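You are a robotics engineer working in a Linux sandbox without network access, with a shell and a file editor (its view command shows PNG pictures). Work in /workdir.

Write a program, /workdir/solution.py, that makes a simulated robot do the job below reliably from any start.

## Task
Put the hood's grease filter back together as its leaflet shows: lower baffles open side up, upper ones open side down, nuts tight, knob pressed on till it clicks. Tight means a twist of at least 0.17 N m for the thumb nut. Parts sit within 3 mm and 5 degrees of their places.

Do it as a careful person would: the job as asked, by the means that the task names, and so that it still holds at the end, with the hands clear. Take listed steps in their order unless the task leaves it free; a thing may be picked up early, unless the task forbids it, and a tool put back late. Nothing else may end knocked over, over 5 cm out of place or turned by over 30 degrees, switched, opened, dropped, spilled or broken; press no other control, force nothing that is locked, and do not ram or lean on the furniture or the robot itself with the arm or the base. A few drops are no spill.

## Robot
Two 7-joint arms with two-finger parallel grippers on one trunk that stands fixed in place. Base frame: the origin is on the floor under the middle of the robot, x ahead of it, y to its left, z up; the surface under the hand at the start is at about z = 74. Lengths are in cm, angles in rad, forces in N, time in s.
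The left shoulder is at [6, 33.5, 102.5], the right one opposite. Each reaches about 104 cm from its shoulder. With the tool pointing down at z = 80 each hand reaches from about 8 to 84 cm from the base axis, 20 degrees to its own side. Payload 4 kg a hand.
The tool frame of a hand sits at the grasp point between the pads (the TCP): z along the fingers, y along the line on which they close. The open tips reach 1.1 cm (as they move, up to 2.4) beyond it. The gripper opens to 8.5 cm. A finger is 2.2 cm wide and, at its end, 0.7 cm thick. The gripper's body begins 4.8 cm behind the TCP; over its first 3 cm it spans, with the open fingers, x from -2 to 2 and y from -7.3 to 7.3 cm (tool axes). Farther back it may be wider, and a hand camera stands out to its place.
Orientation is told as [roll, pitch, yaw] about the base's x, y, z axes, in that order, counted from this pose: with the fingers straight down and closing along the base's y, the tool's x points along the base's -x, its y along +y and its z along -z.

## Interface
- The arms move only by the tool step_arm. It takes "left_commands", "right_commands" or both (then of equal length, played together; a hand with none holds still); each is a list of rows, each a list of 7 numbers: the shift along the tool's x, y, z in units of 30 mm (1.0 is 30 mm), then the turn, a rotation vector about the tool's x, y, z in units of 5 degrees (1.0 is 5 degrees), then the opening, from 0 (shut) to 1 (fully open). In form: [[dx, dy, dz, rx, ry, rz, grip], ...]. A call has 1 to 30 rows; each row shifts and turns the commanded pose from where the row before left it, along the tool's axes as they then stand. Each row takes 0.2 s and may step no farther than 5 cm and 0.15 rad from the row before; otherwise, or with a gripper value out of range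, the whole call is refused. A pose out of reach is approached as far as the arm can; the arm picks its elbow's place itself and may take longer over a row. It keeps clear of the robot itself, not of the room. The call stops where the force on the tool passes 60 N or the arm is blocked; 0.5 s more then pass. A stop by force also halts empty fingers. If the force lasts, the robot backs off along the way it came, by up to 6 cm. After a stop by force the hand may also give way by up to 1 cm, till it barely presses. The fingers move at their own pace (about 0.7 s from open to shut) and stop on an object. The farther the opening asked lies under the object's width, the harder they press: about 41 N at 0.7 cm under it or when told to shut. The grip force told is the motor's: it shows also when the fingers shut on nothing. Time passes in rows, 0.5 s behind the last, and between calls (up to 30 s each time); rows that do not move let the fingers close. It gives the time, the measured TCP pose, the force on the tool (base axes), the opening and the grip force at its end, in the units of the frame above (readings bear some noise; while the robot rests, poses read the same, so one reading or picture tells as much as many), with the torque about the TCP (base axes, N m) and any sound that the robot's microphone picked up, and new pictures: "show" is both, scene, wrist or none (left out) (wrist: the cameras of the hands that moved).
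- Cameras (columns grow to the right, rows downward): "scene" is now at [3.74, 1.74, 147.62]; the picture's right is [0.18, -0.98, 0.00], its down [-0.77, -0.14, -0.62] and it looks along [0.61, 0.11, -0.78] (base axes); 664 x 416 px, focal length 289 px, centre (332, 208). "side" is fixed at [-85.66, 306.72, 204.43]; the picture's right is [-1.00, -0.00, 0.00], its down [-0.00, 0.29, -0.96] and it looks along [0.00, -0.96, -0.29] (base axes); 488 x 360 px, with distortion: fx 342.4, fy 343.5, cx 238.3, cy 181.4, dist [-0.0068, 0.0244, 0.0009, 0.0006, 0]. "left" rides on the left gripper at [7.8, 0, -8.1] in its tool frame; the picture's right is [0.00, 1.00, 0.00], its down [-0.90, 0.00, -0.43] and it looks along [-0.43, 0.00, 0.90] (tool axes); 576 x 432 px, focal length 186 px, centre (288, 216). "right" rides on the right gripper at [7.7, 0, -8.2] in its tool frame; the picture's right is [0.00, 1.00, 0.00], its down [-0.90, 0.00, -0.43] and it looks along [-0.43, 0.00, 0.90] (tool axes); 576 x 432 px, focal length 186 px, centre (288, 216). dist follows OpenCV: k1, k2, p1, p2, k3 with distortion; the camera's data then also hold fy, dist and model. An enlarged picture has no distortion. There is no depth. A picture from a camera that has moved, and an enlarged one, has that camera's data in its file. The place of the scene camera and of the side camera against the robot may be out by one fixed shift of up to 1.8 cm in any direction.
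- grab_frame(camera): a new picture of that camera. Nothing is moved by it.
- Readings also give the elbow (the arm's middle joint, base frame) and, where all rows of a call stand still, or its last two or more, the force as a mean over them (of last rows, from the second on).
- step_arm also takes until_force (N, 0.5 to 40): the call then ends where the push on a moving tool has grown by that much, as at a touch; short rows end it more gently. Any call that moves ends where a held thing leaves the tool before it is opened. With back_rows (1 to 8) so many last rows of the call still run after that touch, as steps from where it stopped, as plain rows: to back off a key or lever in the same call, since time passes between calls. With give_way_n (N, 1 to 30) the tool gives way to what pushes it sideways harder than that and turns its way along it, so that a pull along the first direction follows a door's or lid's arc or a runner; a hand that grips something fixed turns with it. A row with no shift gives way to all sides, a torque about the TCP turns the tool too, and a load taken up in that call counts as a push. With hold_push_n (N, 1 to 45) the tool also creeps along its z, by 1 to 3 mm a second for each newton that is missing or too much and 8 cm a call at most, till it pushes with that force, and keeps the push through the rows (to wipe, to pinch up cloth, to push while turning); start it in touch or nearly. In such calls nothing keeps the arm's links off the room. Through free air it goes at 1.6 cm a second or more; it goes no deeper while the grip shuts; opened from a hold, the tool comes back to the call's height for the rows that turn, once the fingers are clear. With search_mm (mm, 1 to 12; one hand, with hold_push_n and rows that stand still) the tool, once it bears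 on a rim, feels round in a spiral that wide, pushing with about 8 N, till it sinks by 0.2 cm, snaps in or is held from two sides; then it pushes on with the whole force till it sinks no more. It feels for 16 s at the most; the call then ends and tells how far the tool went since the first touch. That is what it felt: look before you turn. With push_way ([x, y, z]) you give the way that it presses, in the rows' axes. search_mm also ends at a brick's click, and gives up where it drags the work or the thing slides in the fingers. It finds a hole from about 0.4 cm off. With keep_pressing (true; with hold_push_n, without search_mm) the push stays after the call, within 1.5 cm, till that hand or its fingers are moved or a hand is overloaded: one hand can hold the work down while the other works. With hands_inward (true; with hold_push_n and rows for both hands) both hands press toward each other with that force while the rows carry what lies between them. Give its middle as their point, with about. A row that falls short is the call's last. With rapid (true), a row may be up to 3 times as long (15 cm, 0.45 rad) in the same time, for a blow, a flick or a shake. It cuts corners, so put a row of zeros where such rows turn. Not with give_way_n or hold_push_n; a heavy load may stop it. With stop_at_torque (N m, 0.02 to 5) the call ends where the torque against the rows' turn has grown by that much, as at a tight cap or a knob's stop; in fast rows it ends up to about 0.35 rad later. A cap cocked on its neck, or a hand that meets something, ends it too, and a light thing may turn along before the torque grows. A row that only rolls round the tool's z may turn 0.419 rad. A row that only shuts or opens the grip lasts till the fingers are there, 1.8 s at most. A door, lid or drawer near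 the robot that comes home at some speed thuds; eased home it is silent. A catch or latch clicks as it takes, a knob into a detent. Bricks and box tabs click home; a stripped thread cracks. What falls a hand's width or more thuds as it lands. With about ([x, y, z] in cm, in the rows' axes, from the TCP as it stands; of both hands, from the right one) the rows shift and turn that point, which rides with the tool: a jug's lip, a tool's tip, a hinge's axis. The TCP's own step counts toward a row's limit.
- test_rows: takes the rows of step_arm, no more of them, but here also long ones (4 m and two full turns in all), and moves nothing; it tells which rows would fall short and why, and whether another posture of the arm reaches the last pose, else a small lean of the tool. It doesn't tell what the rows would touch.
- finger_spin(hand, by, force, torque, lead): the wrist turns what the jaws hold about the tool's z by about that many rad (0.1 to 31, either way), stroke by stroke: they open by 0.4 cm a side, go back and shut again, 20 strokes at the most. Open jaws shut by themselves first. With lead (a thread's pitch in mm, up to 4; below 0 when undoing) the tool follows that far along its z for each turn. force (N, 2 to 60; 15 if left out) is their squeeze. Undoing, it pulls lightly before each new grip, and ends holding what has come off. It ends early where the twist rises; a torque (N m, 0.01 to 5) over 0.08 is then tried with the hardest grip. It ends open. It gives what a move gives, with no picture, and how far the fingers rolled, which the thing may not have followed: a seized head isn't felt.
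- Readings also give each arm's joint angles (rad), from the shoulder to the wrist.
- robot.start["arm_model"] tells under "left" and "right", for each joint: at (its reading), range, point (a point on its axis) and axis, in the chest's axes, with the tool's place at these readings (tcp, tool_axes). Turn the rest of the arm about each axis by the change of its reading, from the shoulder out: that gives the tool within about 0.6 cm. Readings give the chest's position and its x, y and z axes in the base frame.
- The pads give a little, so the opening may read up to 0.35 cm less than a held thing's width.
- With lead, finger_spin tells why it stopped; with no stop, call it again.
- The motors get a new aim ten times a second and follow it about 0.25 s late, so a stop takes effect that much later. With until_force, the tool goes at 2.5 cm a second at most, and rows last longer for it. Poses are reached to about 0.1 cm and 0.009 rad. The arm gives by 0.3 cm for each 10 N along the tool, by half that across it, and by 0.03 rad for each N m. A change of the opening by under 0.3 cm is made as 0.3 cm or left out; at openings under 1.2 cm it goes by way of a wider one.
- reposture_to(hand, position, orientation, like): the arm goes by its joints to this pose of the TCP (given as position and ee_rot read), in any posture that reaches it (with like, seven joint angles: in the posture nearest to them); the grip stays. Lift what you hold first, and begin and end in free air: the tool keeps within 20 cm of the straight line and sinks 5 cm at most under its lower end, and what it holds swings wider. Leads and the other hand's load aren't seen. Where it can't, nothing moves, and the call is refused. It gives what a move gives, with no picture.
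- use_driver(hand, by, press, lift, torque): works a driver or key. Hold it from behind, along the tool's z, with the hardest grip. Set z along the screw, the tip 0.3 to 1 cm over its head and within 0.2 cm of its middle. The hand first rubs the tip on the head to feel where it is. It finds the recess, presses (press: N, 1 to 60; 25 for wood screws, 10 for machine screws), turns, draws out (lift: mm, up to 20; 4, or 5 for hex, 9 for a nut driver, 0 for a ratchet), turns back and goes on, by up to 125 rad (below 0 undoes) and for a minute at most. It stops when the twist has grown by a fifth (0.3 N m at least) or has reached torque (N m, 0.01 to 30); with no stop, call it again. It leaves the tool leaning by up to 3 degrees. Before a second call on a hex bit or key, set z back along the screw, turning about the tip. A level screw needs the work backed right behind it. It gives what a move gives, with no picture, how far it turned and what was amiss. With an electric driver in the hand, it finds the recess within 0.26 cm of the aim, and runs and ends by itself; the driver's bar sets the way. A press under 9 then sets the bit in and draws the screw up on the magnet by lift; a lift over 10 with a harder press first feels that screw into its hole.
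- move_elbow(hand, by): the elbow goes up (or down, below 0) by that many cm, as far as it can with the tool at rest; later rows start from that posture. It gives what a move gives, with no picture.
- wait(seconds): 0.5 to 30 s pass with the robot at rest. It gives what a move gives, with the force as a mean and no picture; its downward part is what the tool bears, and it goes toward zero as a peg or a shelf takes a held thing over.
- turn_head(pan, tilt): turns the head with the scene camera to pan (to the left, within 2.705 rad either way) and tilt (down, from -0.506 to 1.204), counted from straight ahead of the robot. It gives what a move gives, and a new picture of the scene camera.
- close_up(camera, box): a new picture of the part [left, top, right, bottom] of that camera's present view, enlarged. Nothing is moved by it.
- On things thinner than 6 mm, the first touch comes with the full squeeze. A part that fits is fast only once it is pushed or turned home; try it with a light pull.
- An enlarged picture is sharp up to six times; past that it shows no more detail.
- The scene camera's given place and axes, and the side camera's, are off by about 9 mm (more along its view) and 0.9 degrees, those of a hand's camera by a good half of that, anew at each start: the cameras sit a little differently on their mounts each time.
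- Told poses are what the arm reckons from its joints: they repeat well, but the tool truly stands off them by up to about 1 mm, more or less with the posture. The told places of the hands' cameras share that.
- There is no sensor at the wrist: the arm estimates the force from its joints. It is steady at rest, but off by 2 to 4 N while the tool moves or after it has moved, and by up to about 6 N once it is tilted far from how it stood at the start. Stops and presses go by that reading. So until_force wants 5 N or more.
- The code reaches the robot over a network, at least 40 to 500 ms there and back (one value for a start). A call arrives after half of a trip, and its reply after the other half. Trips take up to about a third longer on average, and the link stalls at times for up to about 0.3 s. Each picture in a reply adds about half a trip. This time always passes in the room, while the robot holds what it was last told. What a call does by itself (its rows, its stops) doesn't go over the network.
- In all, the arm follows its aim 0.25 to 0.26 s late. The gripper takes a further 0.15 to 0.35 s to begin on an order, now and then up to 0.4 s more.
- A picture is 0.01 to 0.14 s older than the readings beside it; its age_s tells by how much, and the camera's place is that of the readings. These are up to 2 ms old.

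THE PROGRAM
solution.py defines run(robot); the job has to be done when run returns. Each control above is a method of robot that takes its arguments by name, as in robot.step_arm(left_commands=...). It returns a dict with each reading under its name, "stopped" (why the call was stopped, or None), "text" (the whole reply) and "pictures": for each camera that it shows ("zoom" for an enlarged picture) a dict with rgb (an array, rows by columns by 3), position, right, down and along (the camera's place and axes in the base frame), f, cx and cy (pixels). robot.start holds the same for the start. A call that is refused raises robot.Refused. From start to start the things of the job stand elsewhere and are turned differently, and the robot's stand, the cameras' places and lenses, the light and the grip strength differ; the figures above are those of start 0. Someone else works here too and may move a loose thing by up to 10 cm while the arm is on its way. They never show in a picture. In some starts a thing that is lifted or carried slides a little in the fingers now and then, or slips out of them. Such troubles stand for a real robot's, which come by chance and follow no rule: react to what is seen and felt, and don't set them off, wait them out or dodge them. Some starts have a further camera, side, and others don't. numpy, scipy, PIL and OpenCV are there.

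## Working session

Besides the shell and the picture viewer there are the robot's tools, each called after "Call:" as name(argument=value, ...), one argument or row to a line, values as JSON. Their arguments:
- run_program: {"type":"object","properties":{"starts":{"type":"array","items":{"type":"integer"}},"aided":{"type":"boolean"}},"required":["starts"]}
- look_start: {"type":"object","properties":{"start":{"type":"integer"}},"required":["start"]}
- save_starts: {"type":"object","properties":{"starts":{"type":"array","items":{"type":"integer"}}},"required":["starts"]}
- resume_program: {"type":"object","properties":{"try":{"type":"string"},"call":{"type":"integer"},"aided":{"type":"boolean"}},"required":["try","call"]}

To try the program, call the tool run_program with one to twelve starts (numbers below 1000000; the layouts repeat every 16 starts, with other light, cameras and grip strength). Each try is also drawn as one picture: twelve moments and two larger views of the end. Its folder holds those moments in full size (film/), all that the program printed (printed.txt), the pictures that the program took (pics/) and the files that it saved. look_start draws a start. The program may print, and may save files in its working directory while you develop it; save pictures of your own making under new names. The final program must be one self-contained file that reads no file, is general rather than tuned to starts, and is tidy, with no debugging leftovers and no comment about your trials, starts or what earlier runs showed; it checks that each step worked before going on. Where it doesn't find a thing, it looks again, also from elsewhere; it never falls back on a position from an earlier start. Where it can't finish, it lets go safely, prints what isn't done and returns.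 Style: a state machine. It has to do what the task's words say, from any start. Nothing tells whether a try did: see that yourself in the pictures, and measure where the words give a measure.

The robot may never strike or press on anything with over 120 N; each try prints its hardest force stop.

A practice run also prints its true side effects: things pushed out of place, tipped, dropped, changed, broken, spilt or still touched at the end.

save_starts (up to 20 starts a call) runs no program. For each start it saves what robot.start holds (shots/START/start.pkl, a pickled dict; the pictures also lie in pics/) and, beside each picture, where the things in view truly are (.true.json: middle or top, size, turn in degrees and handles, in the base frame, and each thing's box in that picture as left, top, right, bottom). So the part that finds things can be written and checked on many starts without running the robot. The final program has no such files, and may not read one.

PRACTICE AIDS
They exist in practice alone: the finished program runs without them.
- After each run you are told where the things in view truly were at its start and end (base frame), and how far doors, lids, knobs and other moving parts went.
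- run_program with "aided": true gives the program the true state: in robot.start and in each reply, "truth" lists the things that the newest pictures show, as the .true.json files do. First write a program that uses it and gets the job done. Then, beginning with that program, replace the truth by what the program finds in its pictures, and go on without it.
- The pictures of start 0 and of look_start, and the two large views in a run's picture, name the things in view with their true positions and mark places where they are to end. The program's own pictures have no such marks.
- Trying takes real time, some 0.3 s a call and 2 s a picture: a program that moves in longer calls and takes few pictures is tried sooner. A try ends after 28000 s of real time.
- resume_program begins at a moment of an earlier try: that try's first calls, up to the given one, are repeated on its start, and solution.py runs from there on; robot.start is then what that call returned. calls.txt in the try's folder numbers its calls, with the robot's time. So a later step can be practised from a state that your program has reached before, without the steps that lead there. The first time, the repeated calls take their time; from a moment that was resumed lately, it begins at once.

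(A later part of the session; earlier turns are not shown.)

View /workdir/runs/025_start20/film/11_2799s.png

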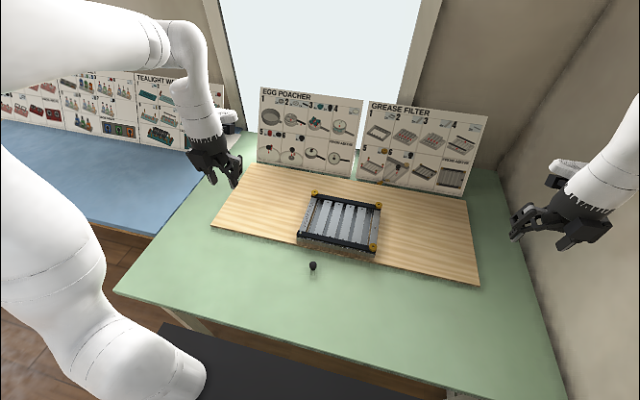

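```bash
cd /workdir; cat dev/show.py | head -40; ls runs/025_start20/pics | head -5; ls runs/025_start20/pics | wc -l; grep -n "FRAME q" runs/025_start20/trace.txt | tail -45 | cut -c1-110
```

```text
# show.py RUN k FIT...   : overlays of logged fits
from lib import *
run=sys.argv[1]; k=float(sys.argv[2]); V,F=load(run); ims=[]
for a in sys.argv[3:]:
    if a[0]=='v': ims.append(cv2.resize(V[int(a[1:])].rgb,None,fx=k,fy=k,interpolation=cv2.INTER_CUBIC)); continue
    f=F[int(a)]; v=V[f['view']]; v.camera=f['camera']
    oth=[t for t in (thing(n,T) for n,T in f['others']) if t]
    im=draw(v,[thing(f['shape'],f['result'])],oth,k=k); cv2.putText(im,f"#{a} v{f['view']} {f['shape']} {f['q']:.2f}",(5,18),0,.6,(0,255,0),2); ims.append(im)
mont(ims,'/workdir/pics/a.png',max(1,int(1750/(576*k))),1)
000_left.json
000_left.png
000_right.json
000_right.png
000_scene.json
786
1099:    fit#426 v233 FRAME q=0.78 at [58.794, 6.674, 75.141, -0.003, -0.0, -0.014] d=[-0.262, 0.221, -0.069, 
1109:    fit#427 v235 FRAME q=0.89 at [58.852, 6.663, 75.141, -0.003, -0.0, -0.007] d=[0.058, -0.011, 0.0, 0.0
1126:    fit#430 v240 FRAME q=0.00 at [58.852, 6.663, 75.141, -0.003, -0.0, -0.007] d=[0.0, 0.0, 0.0, 0.0, 0.0
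1137:    fit#431 v242 FRAME q=0.90 at [59.07, 6.444, 75.142, -0.003, -0.0, -0.012] d=[0.22, -0.217, 0.0, 0.0, 
1152:    fit#432 v247 FRAME q=0.83 at [58.886, 6.608, 75.17, -0.002, 0.0, -0.007] d=[-0.186, 0.162, 0.029, 0.0
1163:    fit#433 v249 FRAME q=0.88 at [58.881, 6.645, 75.17, -0.002, 0.0, -0.006] d=[-0.005, 0.037, 0.0, -0.0,
1179:    fit#434 v254 FRAME q=0.68 at [59.135, 6.357, 75.141, -0.002, 0.0, -0.011] d=[0.256, -0.287, -0.029, 0
1190:    fit#435 v256 FRAME q=0.90 at [59.067, 6.46, 75.141, -0.002, 0.0, -0.011] d=[-0.07, 0.103, 0.0, 0.0, -
1205:    fit#436 v261 FRAME q=0.81 at [58.85, 6.663, 75.125, -0.001, 0.001, -0.008] d=[-0.219, 0.2, -0.016, 0.
1216:    fit#437 v263 FRAME q=0.88 at [58.878, 6.651, 75.125, -0.001, 0.001, -0.007] d=[0.028, -0.012, 0.0, -0
1237:    fit#438 v268 FRAME q=0.81 at [58.801, 6.649, 75.109, -0.0, 0.001, -0.007] d=[-0.078, -0.003, -0.016, 
1248:    fit#439 v270 FRAME q=0.88 at [58.88, 6.636, 75.109, -0.0, 0.001, -0.007] d=[0.079, -0.012, 0.0, -0.0,
1264:    fit#440 v275 FRAME q=0.71 at [59.057, 6.461, 75.138, -0.001, 0.002, -0.012] d=[0.179, -0.173, 0.029, 
1275:    fit#441 v277 FRAME q=0.89 at [59.038, 6.455, 75.138, -0.001, 0.002, -0.011] d=[-0.019, -0.006, -0.0, 
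1292:    fit#442 v282 FRAME q=0.91 at [58.902, 6.61, 75.17, -0.001, 0.002, -0.006] d=[-0.137, 0.153, 0.031, 0.
1303:    fit#443 v284 FRAME q=0.88 at [58.869, 6.641, 75.17, -0.001, 0.002, -0.007] d=[-0.034, 0.031, -0.0, -0
1323:    fit#444 v289 FRAME q=0.80 at [58.785, 6.638, 75.173, -0.0, 0.002, -0.005] d=[-0.084, -0.003, 0.003, 0
1334:    fit#445 v291 FRAME q=0.90 at [58.87, 6.654, 75.173, -0.0, 0.002, -0.007] d=[0.086, 0.016, -0.0, -0.0,
1350:    fit#446 v296 FRAME q=0.85 at [59.063, 6.426, 75.158, 0.0, 0.003, -0.011] d=[0.195, -0.226, -0.014, 0.
1361:    fit#447 v298 FRAME q=0.88 at [59.076, 6.446, 75.158, 0.0, 0.003, -0.011] d=[0.012, 0.02, 0.0, -0.0, 0
1377:    fit#448 v303 FRAME q=0.80 at [58.835, 6.675, 75.066, -0.001, 0.003, -0.003] d=[-0.244, 0.227, -0.092,
1388:    fit#449 v305 FRAME q=0.89 at [58.886, 6.638, 75.066, -0.001, 0.003, -0.007] d=[0.051, -0.038, 0.0, 0.
1409:    fit#450 v310 FRAME q=0.90 at [58.818, 6.654, 75.069, 0.0, 0.003, -0.006] d=[-0.068, 0.016, 0.002, 0.0
1420:    fit#451 v312 FRAME q=0.89 at [58.898, 6.66, 75.069, 0.0, 0.003, -0.006] d=[0.08, 0.006, -0.0, -0.0, -
1436:    fit#452 v317 FRAME q=0.75 at [59.086, 6.498, 75.14, -0.001, 0.002, -0.009] d=[0.189, -0.16, 0.072, -0
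1447:    fit#453 v319 FRAME q=0.89 at [59.054, 6.486, 75.14, -0.001, 0.002, -0.011] d=[-0.032, -0.012, -0.0, -
1463:    fit#454 v324 FRAME q=0.89 at [58.837, 6.596, 75.208, 0.0, 0.003, -0.007] d=[-0.219, 0.107, 0.067, 0.0
1474:    fit#455 v326 FRAME q=0.88 at [58.855, 6.647, 75.208, 0.0, 0.003, -0.005] d=[0.017, 0.051, 0.0, -0.0, 
1494:    fit#456 v331 FRAME q=0.83 at [58.746, 6.657, 75.277, 0.001, 0.004, -0.009] d=[-0.109, 0.009, 0.069, 0
1505:    fit#457 v333 FRAME q=0.87 at [58.836, 6.662, 75.277, 0.001, 0.004, -0.006] d=[0.09, 0.006, 0.0, 0.0, 
1520:    fit#458 v338 FRAME q=0.77 at [59.077, 6.437, 75.175, 0.0, 0.004, -0.01] d=[0.243, -0.224, -0.1, -0.00
1531:    fit#459 v340 FRAME q=0.90 at [59.063, 6.467, 75.175, 0.0, 0.004, -0.011] d=[-0.015, 0.031, 0.0, 0.0, 
1546:    fit#460 v345 FRAME q=0.82 at [58.722, 6.691, 75.174, -0.0, 0.004, -0.01] d=[-0.343, 0.22, -0.002, -0.
1557:    fit#461 v347 FRAME q=0.87 at [58.85, 6.649, 75.174, -0.0, 0.004, -0.006] d=[0.129, -0.041, 0.0, 0.0, 
1577:    fit#462 v352 FRAME q=0.86 at [58.814, 6.652, 75.153, 0.001, 0.003, -0.007] d=[-0.036, 0.003, -0.021, 
1587:    fit#463 v354 FRAME q=0.89 at [58.884, 6.649, 75.153, 0.001, 0.003, -0.007] d=[0.07, -0.003, 0.0, -0.0
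1603:    fit#464 v359 FRAME q=0.77 at [59.069, 6.481, 75.17, 0.0, 0.003, -0.008] d=[0.187, -0.167, 0.018, -0.0
1614:    fit#465 v361 FRAME q=0.90 at [59.054, 6.452, 75.17, 0.0, 0.003, -0.011] d=[-0.016, -0.029, -0.0, 0.0,
1629:    fit#466 v366 FRAME q=0.94 at [58.851, 6.59, 75.181, 0.0, 0.003, -0.007] d=[-0.204, 0.135, 0.01, -0.0,
1639:    fit#467 v368 FRAME q=0.89 at [58.829, 6.633, 75.181, 0.0, 0.003, -0.006] d=[-0.022, 0.043, 0.0, 0.0, 
1658:    fit#468 v373 FRAME q=0.85 at [58.794, 6.654, 75.217, 0.001, 0.003, -0.005] d=[-0.035, 0.021, 0.036, 0
1668:    fit#469 v375 FRAME q=0.87 at [58.855, 6.66, 75.217, 0.001, 0.003, -0.007] d=[0.061, 0.007, -0.0, -0.0
1683:    fit#470 v380 FRAME q=0.76 at [59.07, 6.44, 75.16, -0.0, 0.004, -0.01] d=[0.216, -0.219, -0.056, -0.00
1694:    fit#471 v382 FRAME q=0.90 at [59.053, 6.446, 75.16, -0.0, 0.004, -0.011] d=[-0.017, 0.006, 0.0, 0.0, 
1708:    fit#472 v387 FRAME q=0.80 at [58.854, 6.648, 75.087, 0.0, 0.004, -0.002] d=[-0.201, 0.2, -0.074, 0.00
```

```bash
cd /workdir/dev; python3 show.py 025_start20 1.0 v138 v142 v143 v149 v150 v235 v246 v247 v261
```

```text
(no output)
```

View /workdir/pics/a.png

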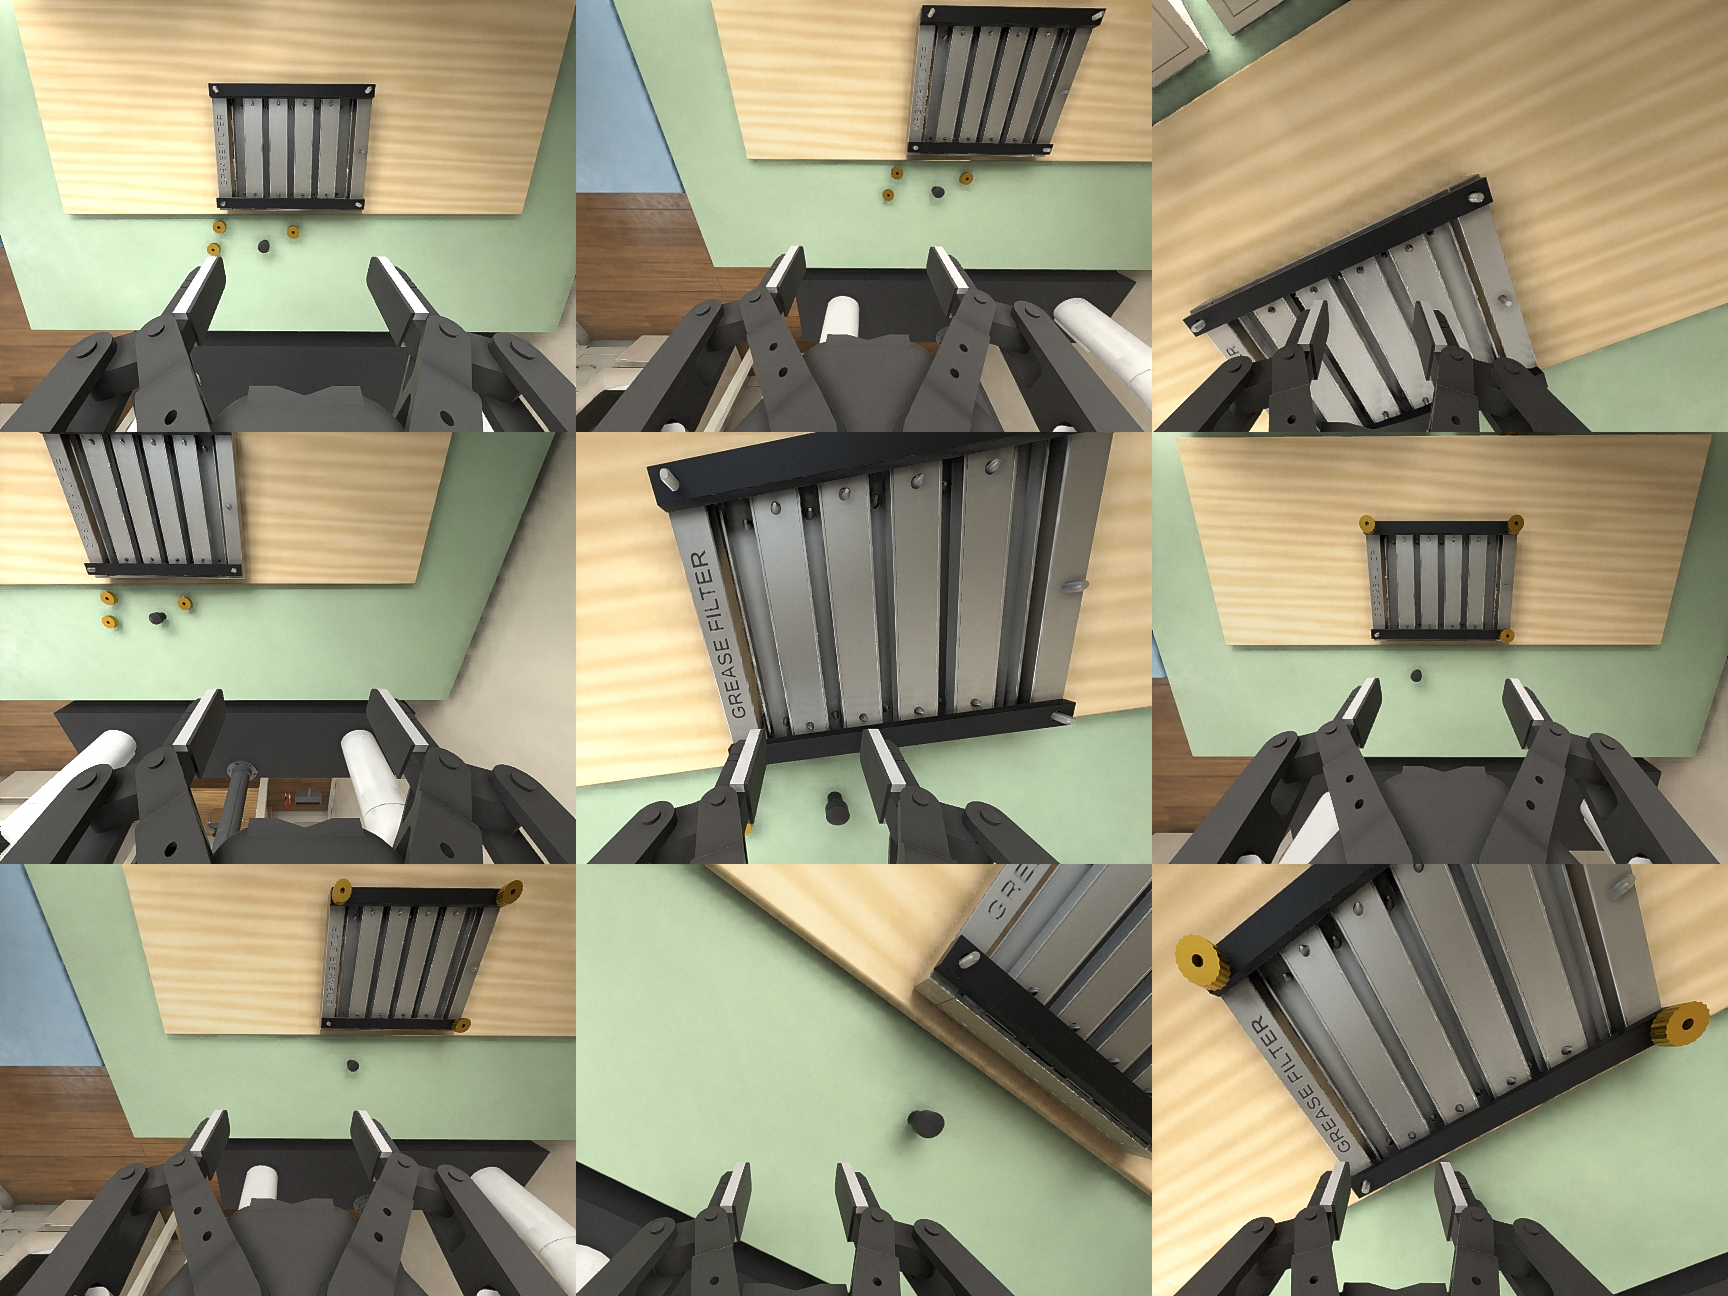

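```bash
cd /workdir/dev; python3 show.py 025_start20 1.0 v139 v140 v141 v142 v144 v146; cat /workdir/dev/inject.py; tail -5 ../runs/025_start20/calls.txt
```

```text
# practice: drops parts on purpose near the frame, and skips the spinning
_RND = np.random.default_rng(); _ARMED = dict(part=None, rows=None)
def _inject(r, name, k):
    job = globals().get('_JOB')
    if name != 'step_arm' or job is None or job.arm.name + '_commands' not in k or job.hold is None or not job.seat or job.arm.opening > 0:
        if job is not None and job.hold is None: _ARMED['part'] = None
        return getattr(r, name)(**k)
    if _ARMED['part'] is None:
        _ARMED['part'] = job.part
        far = max(norm(job.part.position[:2] - job.target[:2, 3]), 1)
        inside = 16 if not job.part.shape.round else 14
        first = 5 + max(far - inside - norm(job.target[:2, 3] - job.frame.position[:2]), 0) / 2.5
        last = 5 + far / 2.5 + (10 if not job.part.shape.round else 18)
        _ARMED['rows'] = int(_RND.uniform(first, last)) if _RND.random() < _P_DROP[job.part.shape.round] else None
    key = job.arm.name + '_commands'; rows = k[key]
    if _ARMED['rows'] is None: return r.step_arm(**k)
    if _ARMED['rows'] >= len(rows):
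        _ARMED['rows'] -= len(rows); return r.step_arm(**k)
    j = max(_ARMED['rows'] - 1, 0); _ARMED['rows'] = None
    g = (max(job.arm.width + 0.6, 1.3)) / FULL_OPENING
    tail = (rows[j:j + 3] + [[0.] * 7] * 3)[:3]
    r.step_arm(**{key: (rows[:j] + [[*row[:6], g] for row in tail])[-30:]})
    rep = r.step_arm(**{key: [[0, 0, -0.01, 0, 0, 0, 0]]}) if tips_of(job.arm.aim)[2] > 0 else None
    rep['stopped'] = 'INJECTED: the held thing left the tool'
    return rep
_P_DROP = {False: 0.2, True: 0.25}; _LIMIT = 3400
1462 2793.4 s step_arm
1463 2794.8 s step_arm
1464 2795.6 s step_arm
1465 2796.5 s step_arm
1466 2798.7 s step_arm
```

View /workdir/pics/a.png

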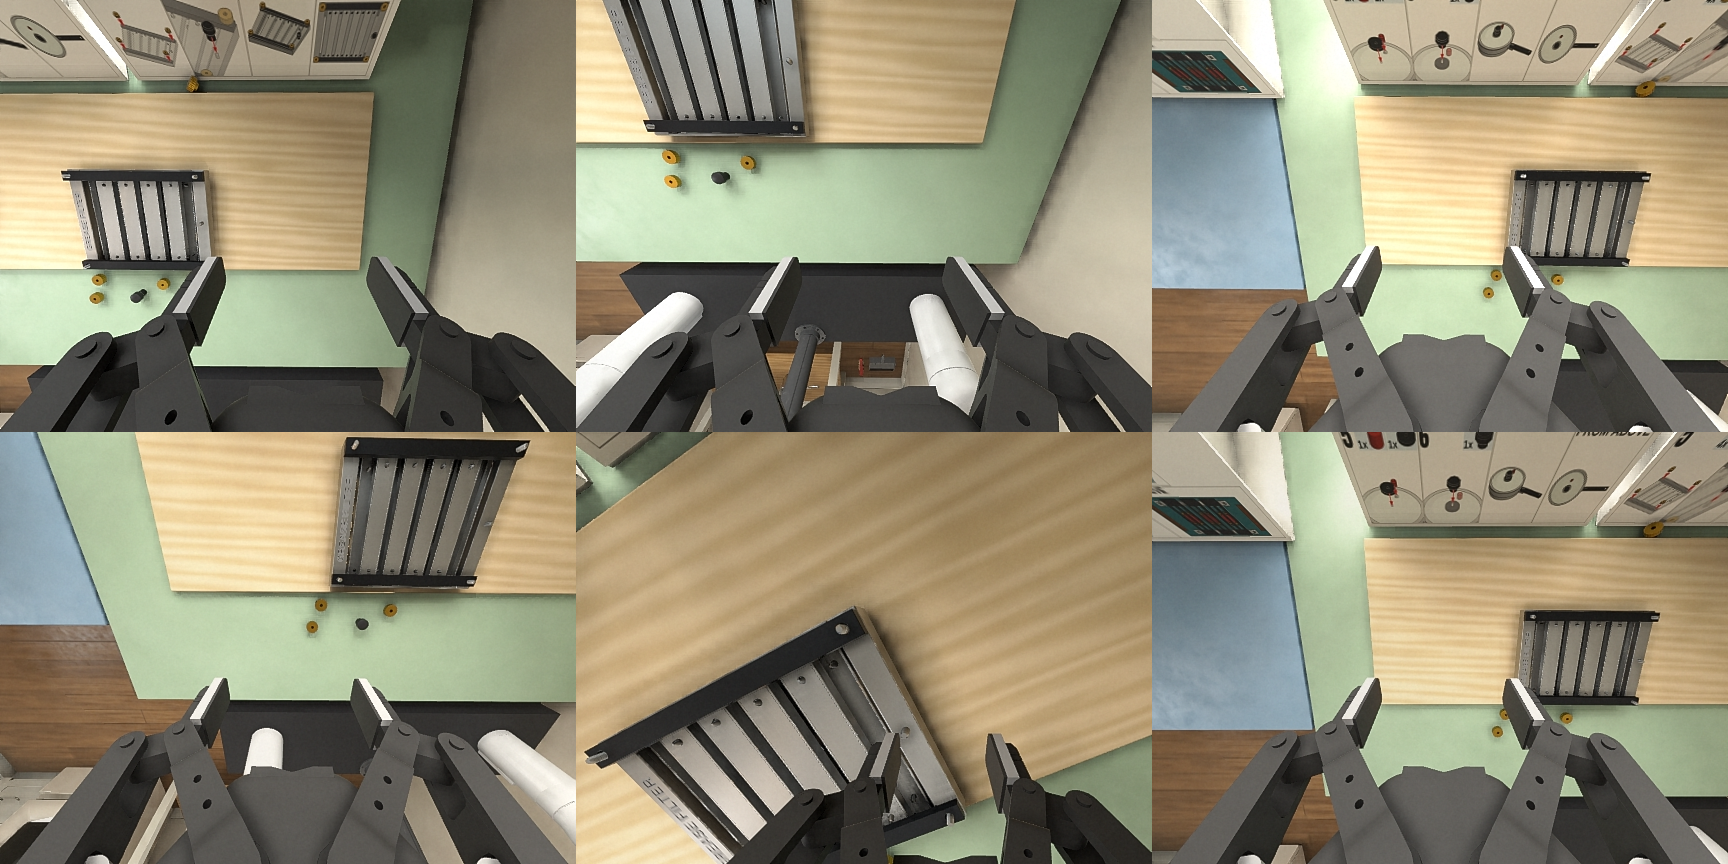

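View /workdir/runs/025_start20/film.png

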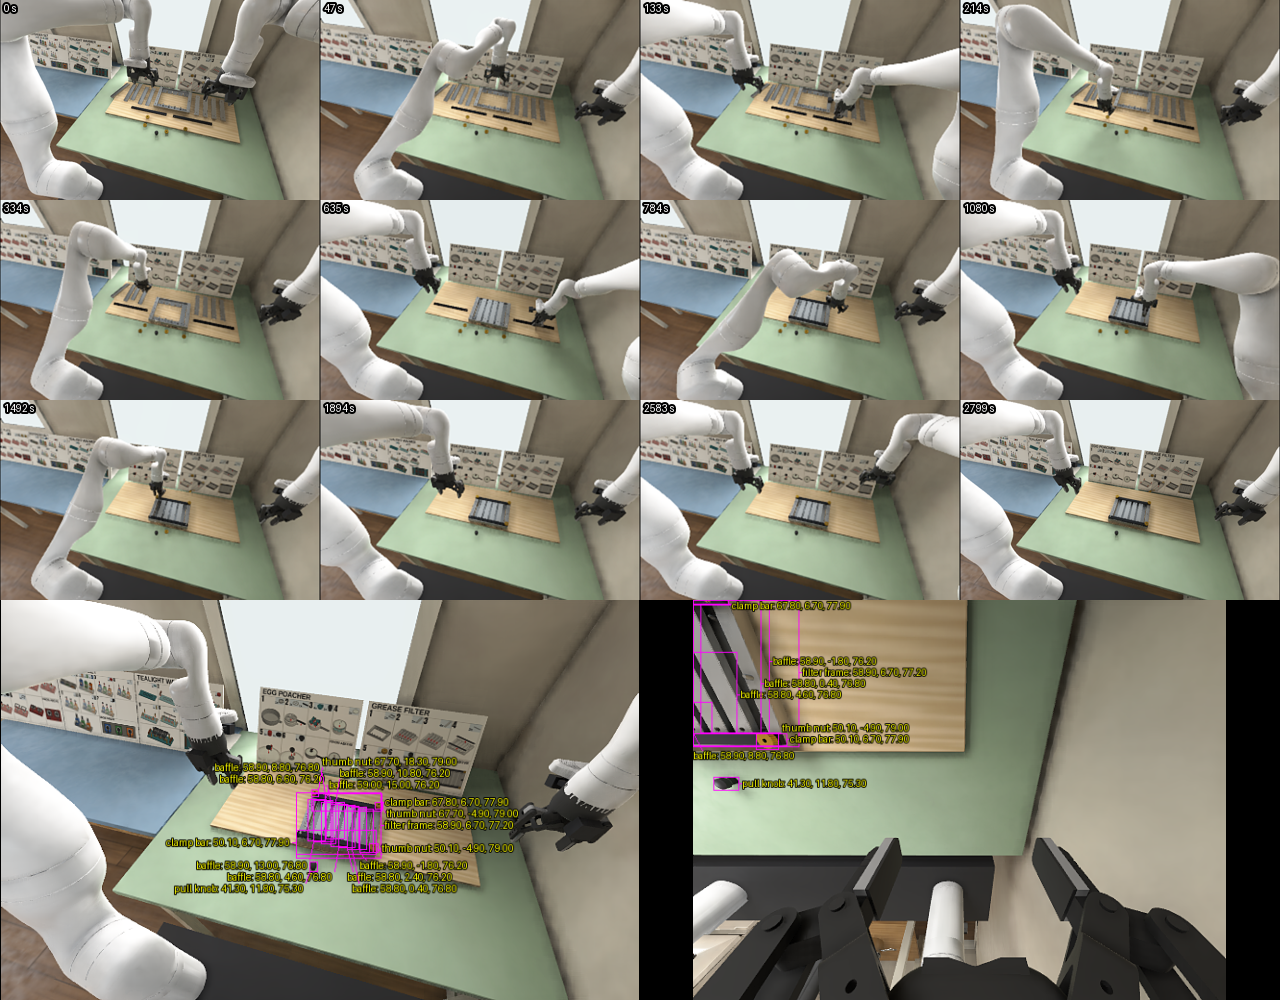

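```bash
cd /workdir; cat src/d_survey.py; cat src/f_grips.py
```

```text
# ------------------------------------------------------------------ finding the loose parts

TINTS = {"wood": (0, 0), "table": (-0.24, 0.06), "steel": (-0.11, 0.19), "brass": (0.1, -0.6)}


def log_colour(rgb):
    """Red and blue against green, and brightness, as logarithms: a colour cast only shifts them."""
    logs = np.log(np.asarray(rgb, np.float32) + 4)
    return np.stack([logs[..., 0] - logs[..., 1], logs[..., 2] - logs[..., 1], logs.mean(axis=-1)], axis=-1)


def wood_tint(frame, view):
    """The board's colour in this camera, as it shows through the empty frame."""
    points = placed(frame.pose, [(x, y, 0) for x in np.arange(-4, 4, 0.4) for y in np.arange(-8, 8, 0.4)])
    return np.median(log_colour(view.lookup(view.rgb, points[view.sees(points, [frame])])), axis=0) * [1, 1, 0]


def materials(rgb, tint, ground):
    """Masks of what the pixels show. The ground is a mask of pixels that are mostly board or table."""
    colour = log_colour(cv2.GaussianBlur(rgb, (0, 0), 0.7)) - tint
    nearest = norm(colour[..., None, :2] - np.array(list(TINTS.values())), axis=3).argmin(axis=2)
    masks = {name: nearest == k for k, name in enumerate(TINTS)}
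    masks["black"] = (colour[..., 2] < np.median(colour[ground][:, 2]) - 0.7) & (colour[..., 1] > 0.05)
    masks["steel"] &= ~masks["black"]
    return masks


def tipped_over(shape, upright, tip):
    """The pose of a part that is turned about its middle by this rotation vector and rests on the same ground."""
    axes = turn(tip) @ upright[:3, :3]
    position = upright[:3, 3] - axes[:, 2] * shape.height / 2
    return pose((*position[:2], upright[2, 3] - (shape.points @ axes[2]).min()), axes)


class Bench:
    """The table and the board on it. The leaflets stand right behind the board."""

    def __init__(self, board_outline, table_outline):
        centre, size, degrees = cv2.minAreaRect(np.float32(board_outline))
        quarters = int(round(degrees / 90))
        self.pose = level((*centre, BOARD_Z), np.radians(degrees - 90 * quarters))
        self.half_size = x, y = np.roll(size, quarters) / 2
        self.board = Thing(Shape([(-x, x, -y, y, TABLE_Z - BOARD_Z, 0)]), self.pose)
        self.surroundings = Thing(Shape([(-80, x + 2, -80, 80, TABLE_Z - BOARD_Z - 5, TABLE_Z - BOARD_Z),
                                         (x + 2, x + 12, -80, 80, -5, 40)]), self.pose)
        outline = np.concatenate([table_outline, self.board.points()[:, :2]])
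        in_front = (outline - centre) @ self.pose[:2, 0] < x + 2
        self.table_edges = ConvexHull(outline[in_front]).equations

    def beyond_table(self, points):
        return (points[..., :2] @ self.table_edges[:, :2].T + self.table_edges[:, 2]).max(axis=-1)

    def beyond_board(self, points):
        return (abs(placed(inv(self.pose), points)[..., :2]) - self.half_size).max(axis=-1)

    def outward(self, point):
        """The way across the board's nearest edge."""
        local = placed(inv(self.pose), point)[:2]
        axis = (abs(local) - self.half_size).argmax()
        return np.sign(local[axis]) * self.pose[:3, axis]

    def rests(self, shape, where):
        """The ways in which a part may lie about there: on the board, on the table, or tipped over the edge."""
        flat = level((*where[:2, 3], BOARD_Z), yaw_of(where))
        beyond, overhang = self.beyond_board(flat[:3, 3]), self.beyond_board(placed(flat, shape.points))
        rests = [flat] * int(beyond < 1) + [raised(flat, TABLE_Z - BOARD_Z)] * int(beyond > -1)
        if overhang.min() < 1.5 and beyond > -1:
            hinge = np.cross(UP, self.outward(flat[:3, 3]))
            rests += [tipped_over(shape, raised(flat, TABLE_Z - BOARD_Z), angle * hinge)
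                      for angle in ((1.0, 1.5) if shape.round else (0.15, 0.3, 0.45))]
        return rests

    def free_spots(self, part, obstacles, room):
        """Level places for the part that are this far from all obstacles, the nearest first."""
        shape, grid = part.shape, np.arange(-30, 30.1, 1.5)
        middles = part.position + [(x, y, 0) for x in grid for y in grid]
        reach = shape.half_length - shape.half_width
        spots = []
        for yaw in {yaw_of(part.pose), np.pi / 2} if reach > 1 else {0}:
            spine = middles[:, None] + np.outer(np.linspace(-reach, reach, int(reach) + 1), turn(yaw * UP)[:, 0])
            beyond = self.beyond_board(spine)
            on_board = beyond.max(axis=1) < -shape.half_width - 1
            free = on_board | (beyond.min(axis=1) > shape.half_width + 2.5)
            free &= self.beyond_table(spine).max(axis=1) < -shape.half_width - 2
            spine[..., 2] = np.where(on_board, BOARD_Z, TABLE_Z)[:, None]
            for thing in obstacles:
                gaps = thing.distance(spine[free].reshape(-1, 3) + UP).reshape(-1, spine.shape[1])
                free[free] = gaps.min(axis=1) > shape.half_width + room
            spots += [level(middle, yaw) for middle in spine[free].mean(axis=1)]
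        return sorted(spots, key=lambda spot: norm(spot[:2, 3] - part.position[:2]))


class Plan:
    """The table from above, put together from views and sorted by material."""

    CELL, CORNER, CELLS = 0.25, np.array([20.0, -68.0]), (544, 288)

    def __init__(self, views, screens=()):
        rows, columns = np.indices(self.CELLS)
        self.ground = self.place(np.stack([columns, rows], axis=-1))
        self.masks, steepest = {}, np.full(self.CELLS, 0.5)
        for view in views:
            coarse = self.ground[::4, ::4]
            seen = cv2.erode(np.uint8(view.sees(coarse.reshape(-1, 3), screens)).reshape(coarse.shape[:2]), None)
            steep = unit(view.camera[:3, 3] - self.ground)[..., 2] * np.kron(seen, np.ones((4, 4)))
            flat = cv2.remap(view.rgb, np.float32(view.project(self.ground)), None, cv2.INTER_LINEAR)
            for name, mask in materials(flat, view.tint, steep > 0.7).items():
                self.masks[name] = np.where(steep > steepest, mask, self.masks.get(name, False))
            steepest = np.maximum(steep, steepest)

    def place(self, cells):
        flat = self.CORNER + self.CELL * np.asarray(cells)
        return np.concatenate([flat, np.full_like(flat[..., :1], BOARD_Z + 0.5)], axis=-1)

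    def patch(self, material, joined_over):
        """Points of the material's largest patch, with gaps of that width bridged."""
        mask = cv2.morphologyEx(np.uint8(self.masks[material]), cv2.MORPH_OPEN, np.ones((5, 5)))
        bridge = np.ones((int(joined_over / self.CELL),) * 2)
        _, labels, stats, _ = cv2.connectedComponentsWithStats(cv2.dilate(mask, bridge))
        if len(stats) < 2:
            raise Trouble(f"the {material} was not found")
        return self.ground[(labels == 1 + stats[1:, cv2.CC_STAT_AREA].argmax()) & (mask > 0)][:, :2]

    def keep(self, cells):
        self.masks = {name: mask & cells for name, mask in self.masks.items()}

    def around(self, where, length, width):
        """The cells outside of a rectangle."""
        local = abs(placed(inv(where), self.ground))
        return (local[..., 0] > length / 2) | (local[..., 1] > width / 2)

    def find(self, mask, shape, least):
        """Scores and poses of the mask's patches that have this shape's size, best first."""
        length, width = 2 * shape.half_length - 0.2, 2 * shape.half_width - 0.1
        reach = np.arange(-length / 2 - 1.5, length / 2 + 1.6, self.CELL)
        x, y = np.meshgrid(reach - reach.mean(), reach - reach.mean())
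        yaws = [0.0] if shape.round else np.radians(np.arange(-88, 92, 4))
        kernels = []
        for yaw in yaws:
            beyond = np.maximum(abs(x * np.cos(yaw) + y * np.sin(yaw)) - length / 2,
                                abs(y * np.cos(yaw) - x * np.sin(yaw)) - width / 2)
            inside, border = beyond <= 0, (beyond > 0.3) & (beyond < 1.0)
            kernels.append(inside / inside.sum() - 0.6 * border / border.sum())
        mask, found = np.float32(mask), []
        while True:
            scores = np.stack([cv2.filter2D(mask, -1, k, borderType=cv2.BORDER_CONSTANT) for k in kernels])
            k, row, column = np.unravel_index(scores.argmax(), scores.shape)
            if scores[k, row, column] < least:
                return found
            found.append((scores[k, row, column], level(self.place((column, row)), yaws[k])))
            mask *= self.around(found[-1][1], length + 1.5, width + 1.2)


def best_fit(guesses, views, others, enough=0.85):
    """Of the guesses (a thing and its spread each), the one that suits the pictures best, and how well."""
    best, best_share = None, -1
    for thing, spread in guesses:
        seen, share = fit(thing, views, spread, others)
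        if share > best_share + 0.02:
            best, best_share = seen, share
        if share > enough:
            break
    return best, best_share


def usual_guesses(shape, where, bench):
    """The part lying about there on the bench, flat or tipped over the board's edge."""
    for rest in bench.rests(shape, where):
        if tilt_of(rest) < 0.1:
            yield Thing(shape, rest), (0.8, 0.8, 0.08, 0, 0, 0) if shape.round else (0.7, 0.5, 0.08, 0.005, 0.005, 0.04)
        elif not shape.round:
            yield Thing(shape, rest), (0.7, 0.5, 0.2, 0.06, 0.02, 0.04)
        elif shape in (NUT, KNOB):
            yield Thing(shape, rest), (0.7, 0.7, 0.6, 0.2, 0.2, 0)


def identify(part, views, bench, others):
    """What a part is and how it lies on the bench that was seen only roughly, and how well that suits the pictures."""
    fits = [best_fit(usual_guesses(shape, part.pose, bench), views, others) for shape in kinds_of(part.shape)]
    # The hollow side of a part shows all the edges of its plain side and more, so it wins a near tie.
    plain, hollow = fits[0], fits[-1]
    return hollow if hollow[1] > plain[1] - 0.06 else plain


def loose_parts(views, bench, assembly):
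    """The parts that lie about the frame, roughly placed."""
    frame = assembly[0]
    plan = Plan(views, assembly)
    open_ground = (bench.beyond_table(plan.ground) < -0.7) & plan.around(frame.pose, 21, 26.5)
    open_ground &= placed(inv(bench.pose), plan.ground)[..., 0] < bench.half_size[0] - 1.5
    plan.keep(open_ground)
    parts = []
    for material, shape, least in (("steel", LOWER, 0.4), ("black", BAR, 0.5)):
        for _, where in plan.find(plan.masks[material], shape, least):
            view = min(views, key=lambda view: norm(view.camera[:3, 3] - where[:3, 3]))
            parts.append(identify(Thing(shape, where), [view], bench, assembly)[0])
            open_ground &= plan.around(parts[-1].pose, 2 * shape.half_length + 2.5, 2 * shape.half_width + 2.5)
    singles = [Plan([view], assembly) for view in views]
    for material, shape, most in (("brass", NUT, 5), ("black", KNOB, 1)):
        spots = [spot for single in singles for spot in single.find(single.masks[material] & open_ground, shape, 0.25)]
        kept = []
        for _, where in sorted(spots, key=lambda spot: -spot[0]):
            if all(norm(where[:2, 3] - other.position[:2]) > 2.3 for other in kept):
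                kept.append(Thing(shape, bench.rests(shape, where)[0]))
        parts += kept[:most]
    return parts


# ------------------------------------------------------------------ choosing a grip

APPROACH = 4.5
ROOMS = (1.3, 0), (0.7, 0.4)
DEPTHS = {NUT: (1.05, 0.8), KNOB: (1.25, 0.8), UPTURNED_NUT: (0.4,), UPTURNED_KNOB: (0.95,)}


@dataclass
class Grip:
    """A way to hold a part: the TCP's pose in the part's axes, the width between the pads, and the opening
    with which the fingers come down."""
    hold: np.ndarray
    width: float
    opening: float
    cost: float = 0.0

    @property
    def release(self):
        return max(self.width + 0.5, 1.25)


def bands(shape):
    """Where the pads can take a long part, how wide it is there, and the cost: across, or by one open flange."""
    return [(0, 2 * shape.half_width, 0)] + [(1.42 * s, 0.15, 1.5) for s in SIDES if shape is LOWER]


def long_grips(shape):
    leans = [(0.2, 0), (0.35, 0.2), (0.5, 0.6)]
    shifts = [(0, 0), (2.5, 1), (-2.5, 1), (4.5, 2.5), (-4.5, 2.5)]
    heights = [(0.22, 0), (0.5, 0.5)] if shape is BAR else [(0.35, 0), (0.65, 0.5)]
    for (side, width, a), (lean, b), (shift, c), (height, d), (room, e) in itertools.product(
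            bands(shape), leans, shifts, heights, ROOMS):
        hold = hand_pose((shift, side, height + 1.1 * np.sin(lean)), 0, lean)
        yield Grip(hold, width, max(width + room, 1.25), a + b + c + d + e)


def round_grips(shape):
    """From above, round the top step."""
    width = 2 * shape.rods[shape.rods[:, 4].argmax(), 2]
    for (rank, depth), (room, cost) in itertools.product(enumerate(DEPTHS[shape]), ROOMS):
        yield Grip(hand_pose((0, 0, shape.height - depth), 0), width, width + room, 0.8 * rank + cost)


def usual_grips(shape):
    return list(round_grips(shape) if shape.round else long_grips(shape))


def awkward_long_grips(shape):
    """Shallow, near an end or from a side: these only serve to move a part that is hemmed in or has tipped over."""
    faces = [(0, shape.height, *band) for band in bands(shape)]
    faces += [(s * np.pi / 2, 2 * shape.half_width, 0, shape.height, 0) for s in SIDES]
    for (roll, height, side, width, a), lean, shift, depth, (room, b) in itertools.product(
            faces, (0.05, 0.3), (0, 2, -2, 4, -4, 6, -6, 7.5, -7.5), (0.8, 0.55, 0.3), ROOMS):
        sideways = pose(shape.height / 2 * UP, turn([roll, 0, 0]))
        hold = sideways @ hand_pose((shift, side, height / 2 - depth + 1.1 * np.sin(lean)), 0, lean)
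        yield Grip(hold, width, max(width + room, 1.25), a + b + abs(shift) / 2 + 3 * (1 - depth))


def awkward_round_grips(shape, tilt):
    """Round the head, aslant or off its middle."""
    _, _, radius, low, high = shape.rods[shape.rods[:, 2].argmax()]
    leans = [lean for lean in 0.262 * np.arange(-2, 12) if abs(abs(lean) - tilt) < 1.1]
    for lean, shift, depth, (room, cost) in itertools.product(
            leans, (0, 0.45, -0.45, 0.85, -0.85), (0.6, 0.35, 0.15), ROOMS):
        hold = hand_pose((0, 0, (low + high) / 2), 0, lean) @ pose([shift, 0, depth])
        yield Grip(hold, 2 * radius, 2 * radius + room, cost + abs(lean) + 1.5 * abs(shift) + 4 * (0.6 - depth))


def awkward_grips(part):
    shape = part.shape
    return list(awkward_round_grips(shape, tilt_of(part.pose)) if shape.round else awkward_long_grips(shape))


def spins(part):
    """The poses that mean the same for a part that is alike when turned about its own axis."""
    if part.shape.round and np.sin(tilt_of(part.pose)) < 0.25:
        return [part.pose @ level((0, 0, 0), yaw - yaw_of(part.pose)) for yaw in np.arange(16) * np.pi / 8]
    uphill = np.arctan2(part.pose[2, 1], part.pose[2, 0]) if part.shape.round else 0
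    return [part.pose @ level((0, 0, 0), uphill + yaw) for yaw in (0, np.pi)]


def at_carry_height(where):
    """A part's pose, raised till it passes over everything on the bench."""
    return raised(where, max(CARRY_Z - where[2, 3], 2))


def hand_at(tool, opening):
    return Thing(gripper_shape(round(opening, 1), with_camera=True), tool)


def hand_clears(tool, opening, things):
    hand = hand_at(tool, opening)
    return all(hand.gap(thing) > 0.1 for thing in things if thing.distance([tool[:3, 3]])[0] < 24)


def choose_grip(arms, part, grips, targets, things, failures=0):
    """The arm, the grip, and the part's poses before and after, for the easiest way to bring the part to one
    of the targets (a cost and a pose each). None if there is no way. After failures the choice is varied."""
    things = [thing for thing in things if thing is not part]
    starts, ways, random = spins(part), [], np.random.default_rng(failures)
    places = np.array([(where, where, at_carry_height(where)) for where in starts + [where for _, where in targets]])
    for grip, arm in itertools.product(grips, arms):
        strains = arm.strain(places @ [grip.hold, drawn_back(grip.hold, APPROACH), grip.hold])
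        picks = [(strain + failures * random.random(), start) for strain, start in zip(strains, starts)]
        puts = [(strain + cost, target) for strain, (cost, target) in zip(strains[len(starts):], targets)]
        ways += [(grip.cost + a + b, arm, grip, start, target)
                 for a, start in picks for b, target in puts if a + b < np.inf]
    known = {}

    def clear(where, grip, opening):
        key = id(where), id(grip), opening
        if key not in known:
            known[key] = hand_clears(where @ grip.hold, opening, things)
        return known[key]

    for _, arm, grip, start, target in sorted(ways, key=lambda way: way[0]):
        if clear(target, grip, grip.release) and clear(start, grip, grip.opening):
            return arm, grip, start, target
    return None
```

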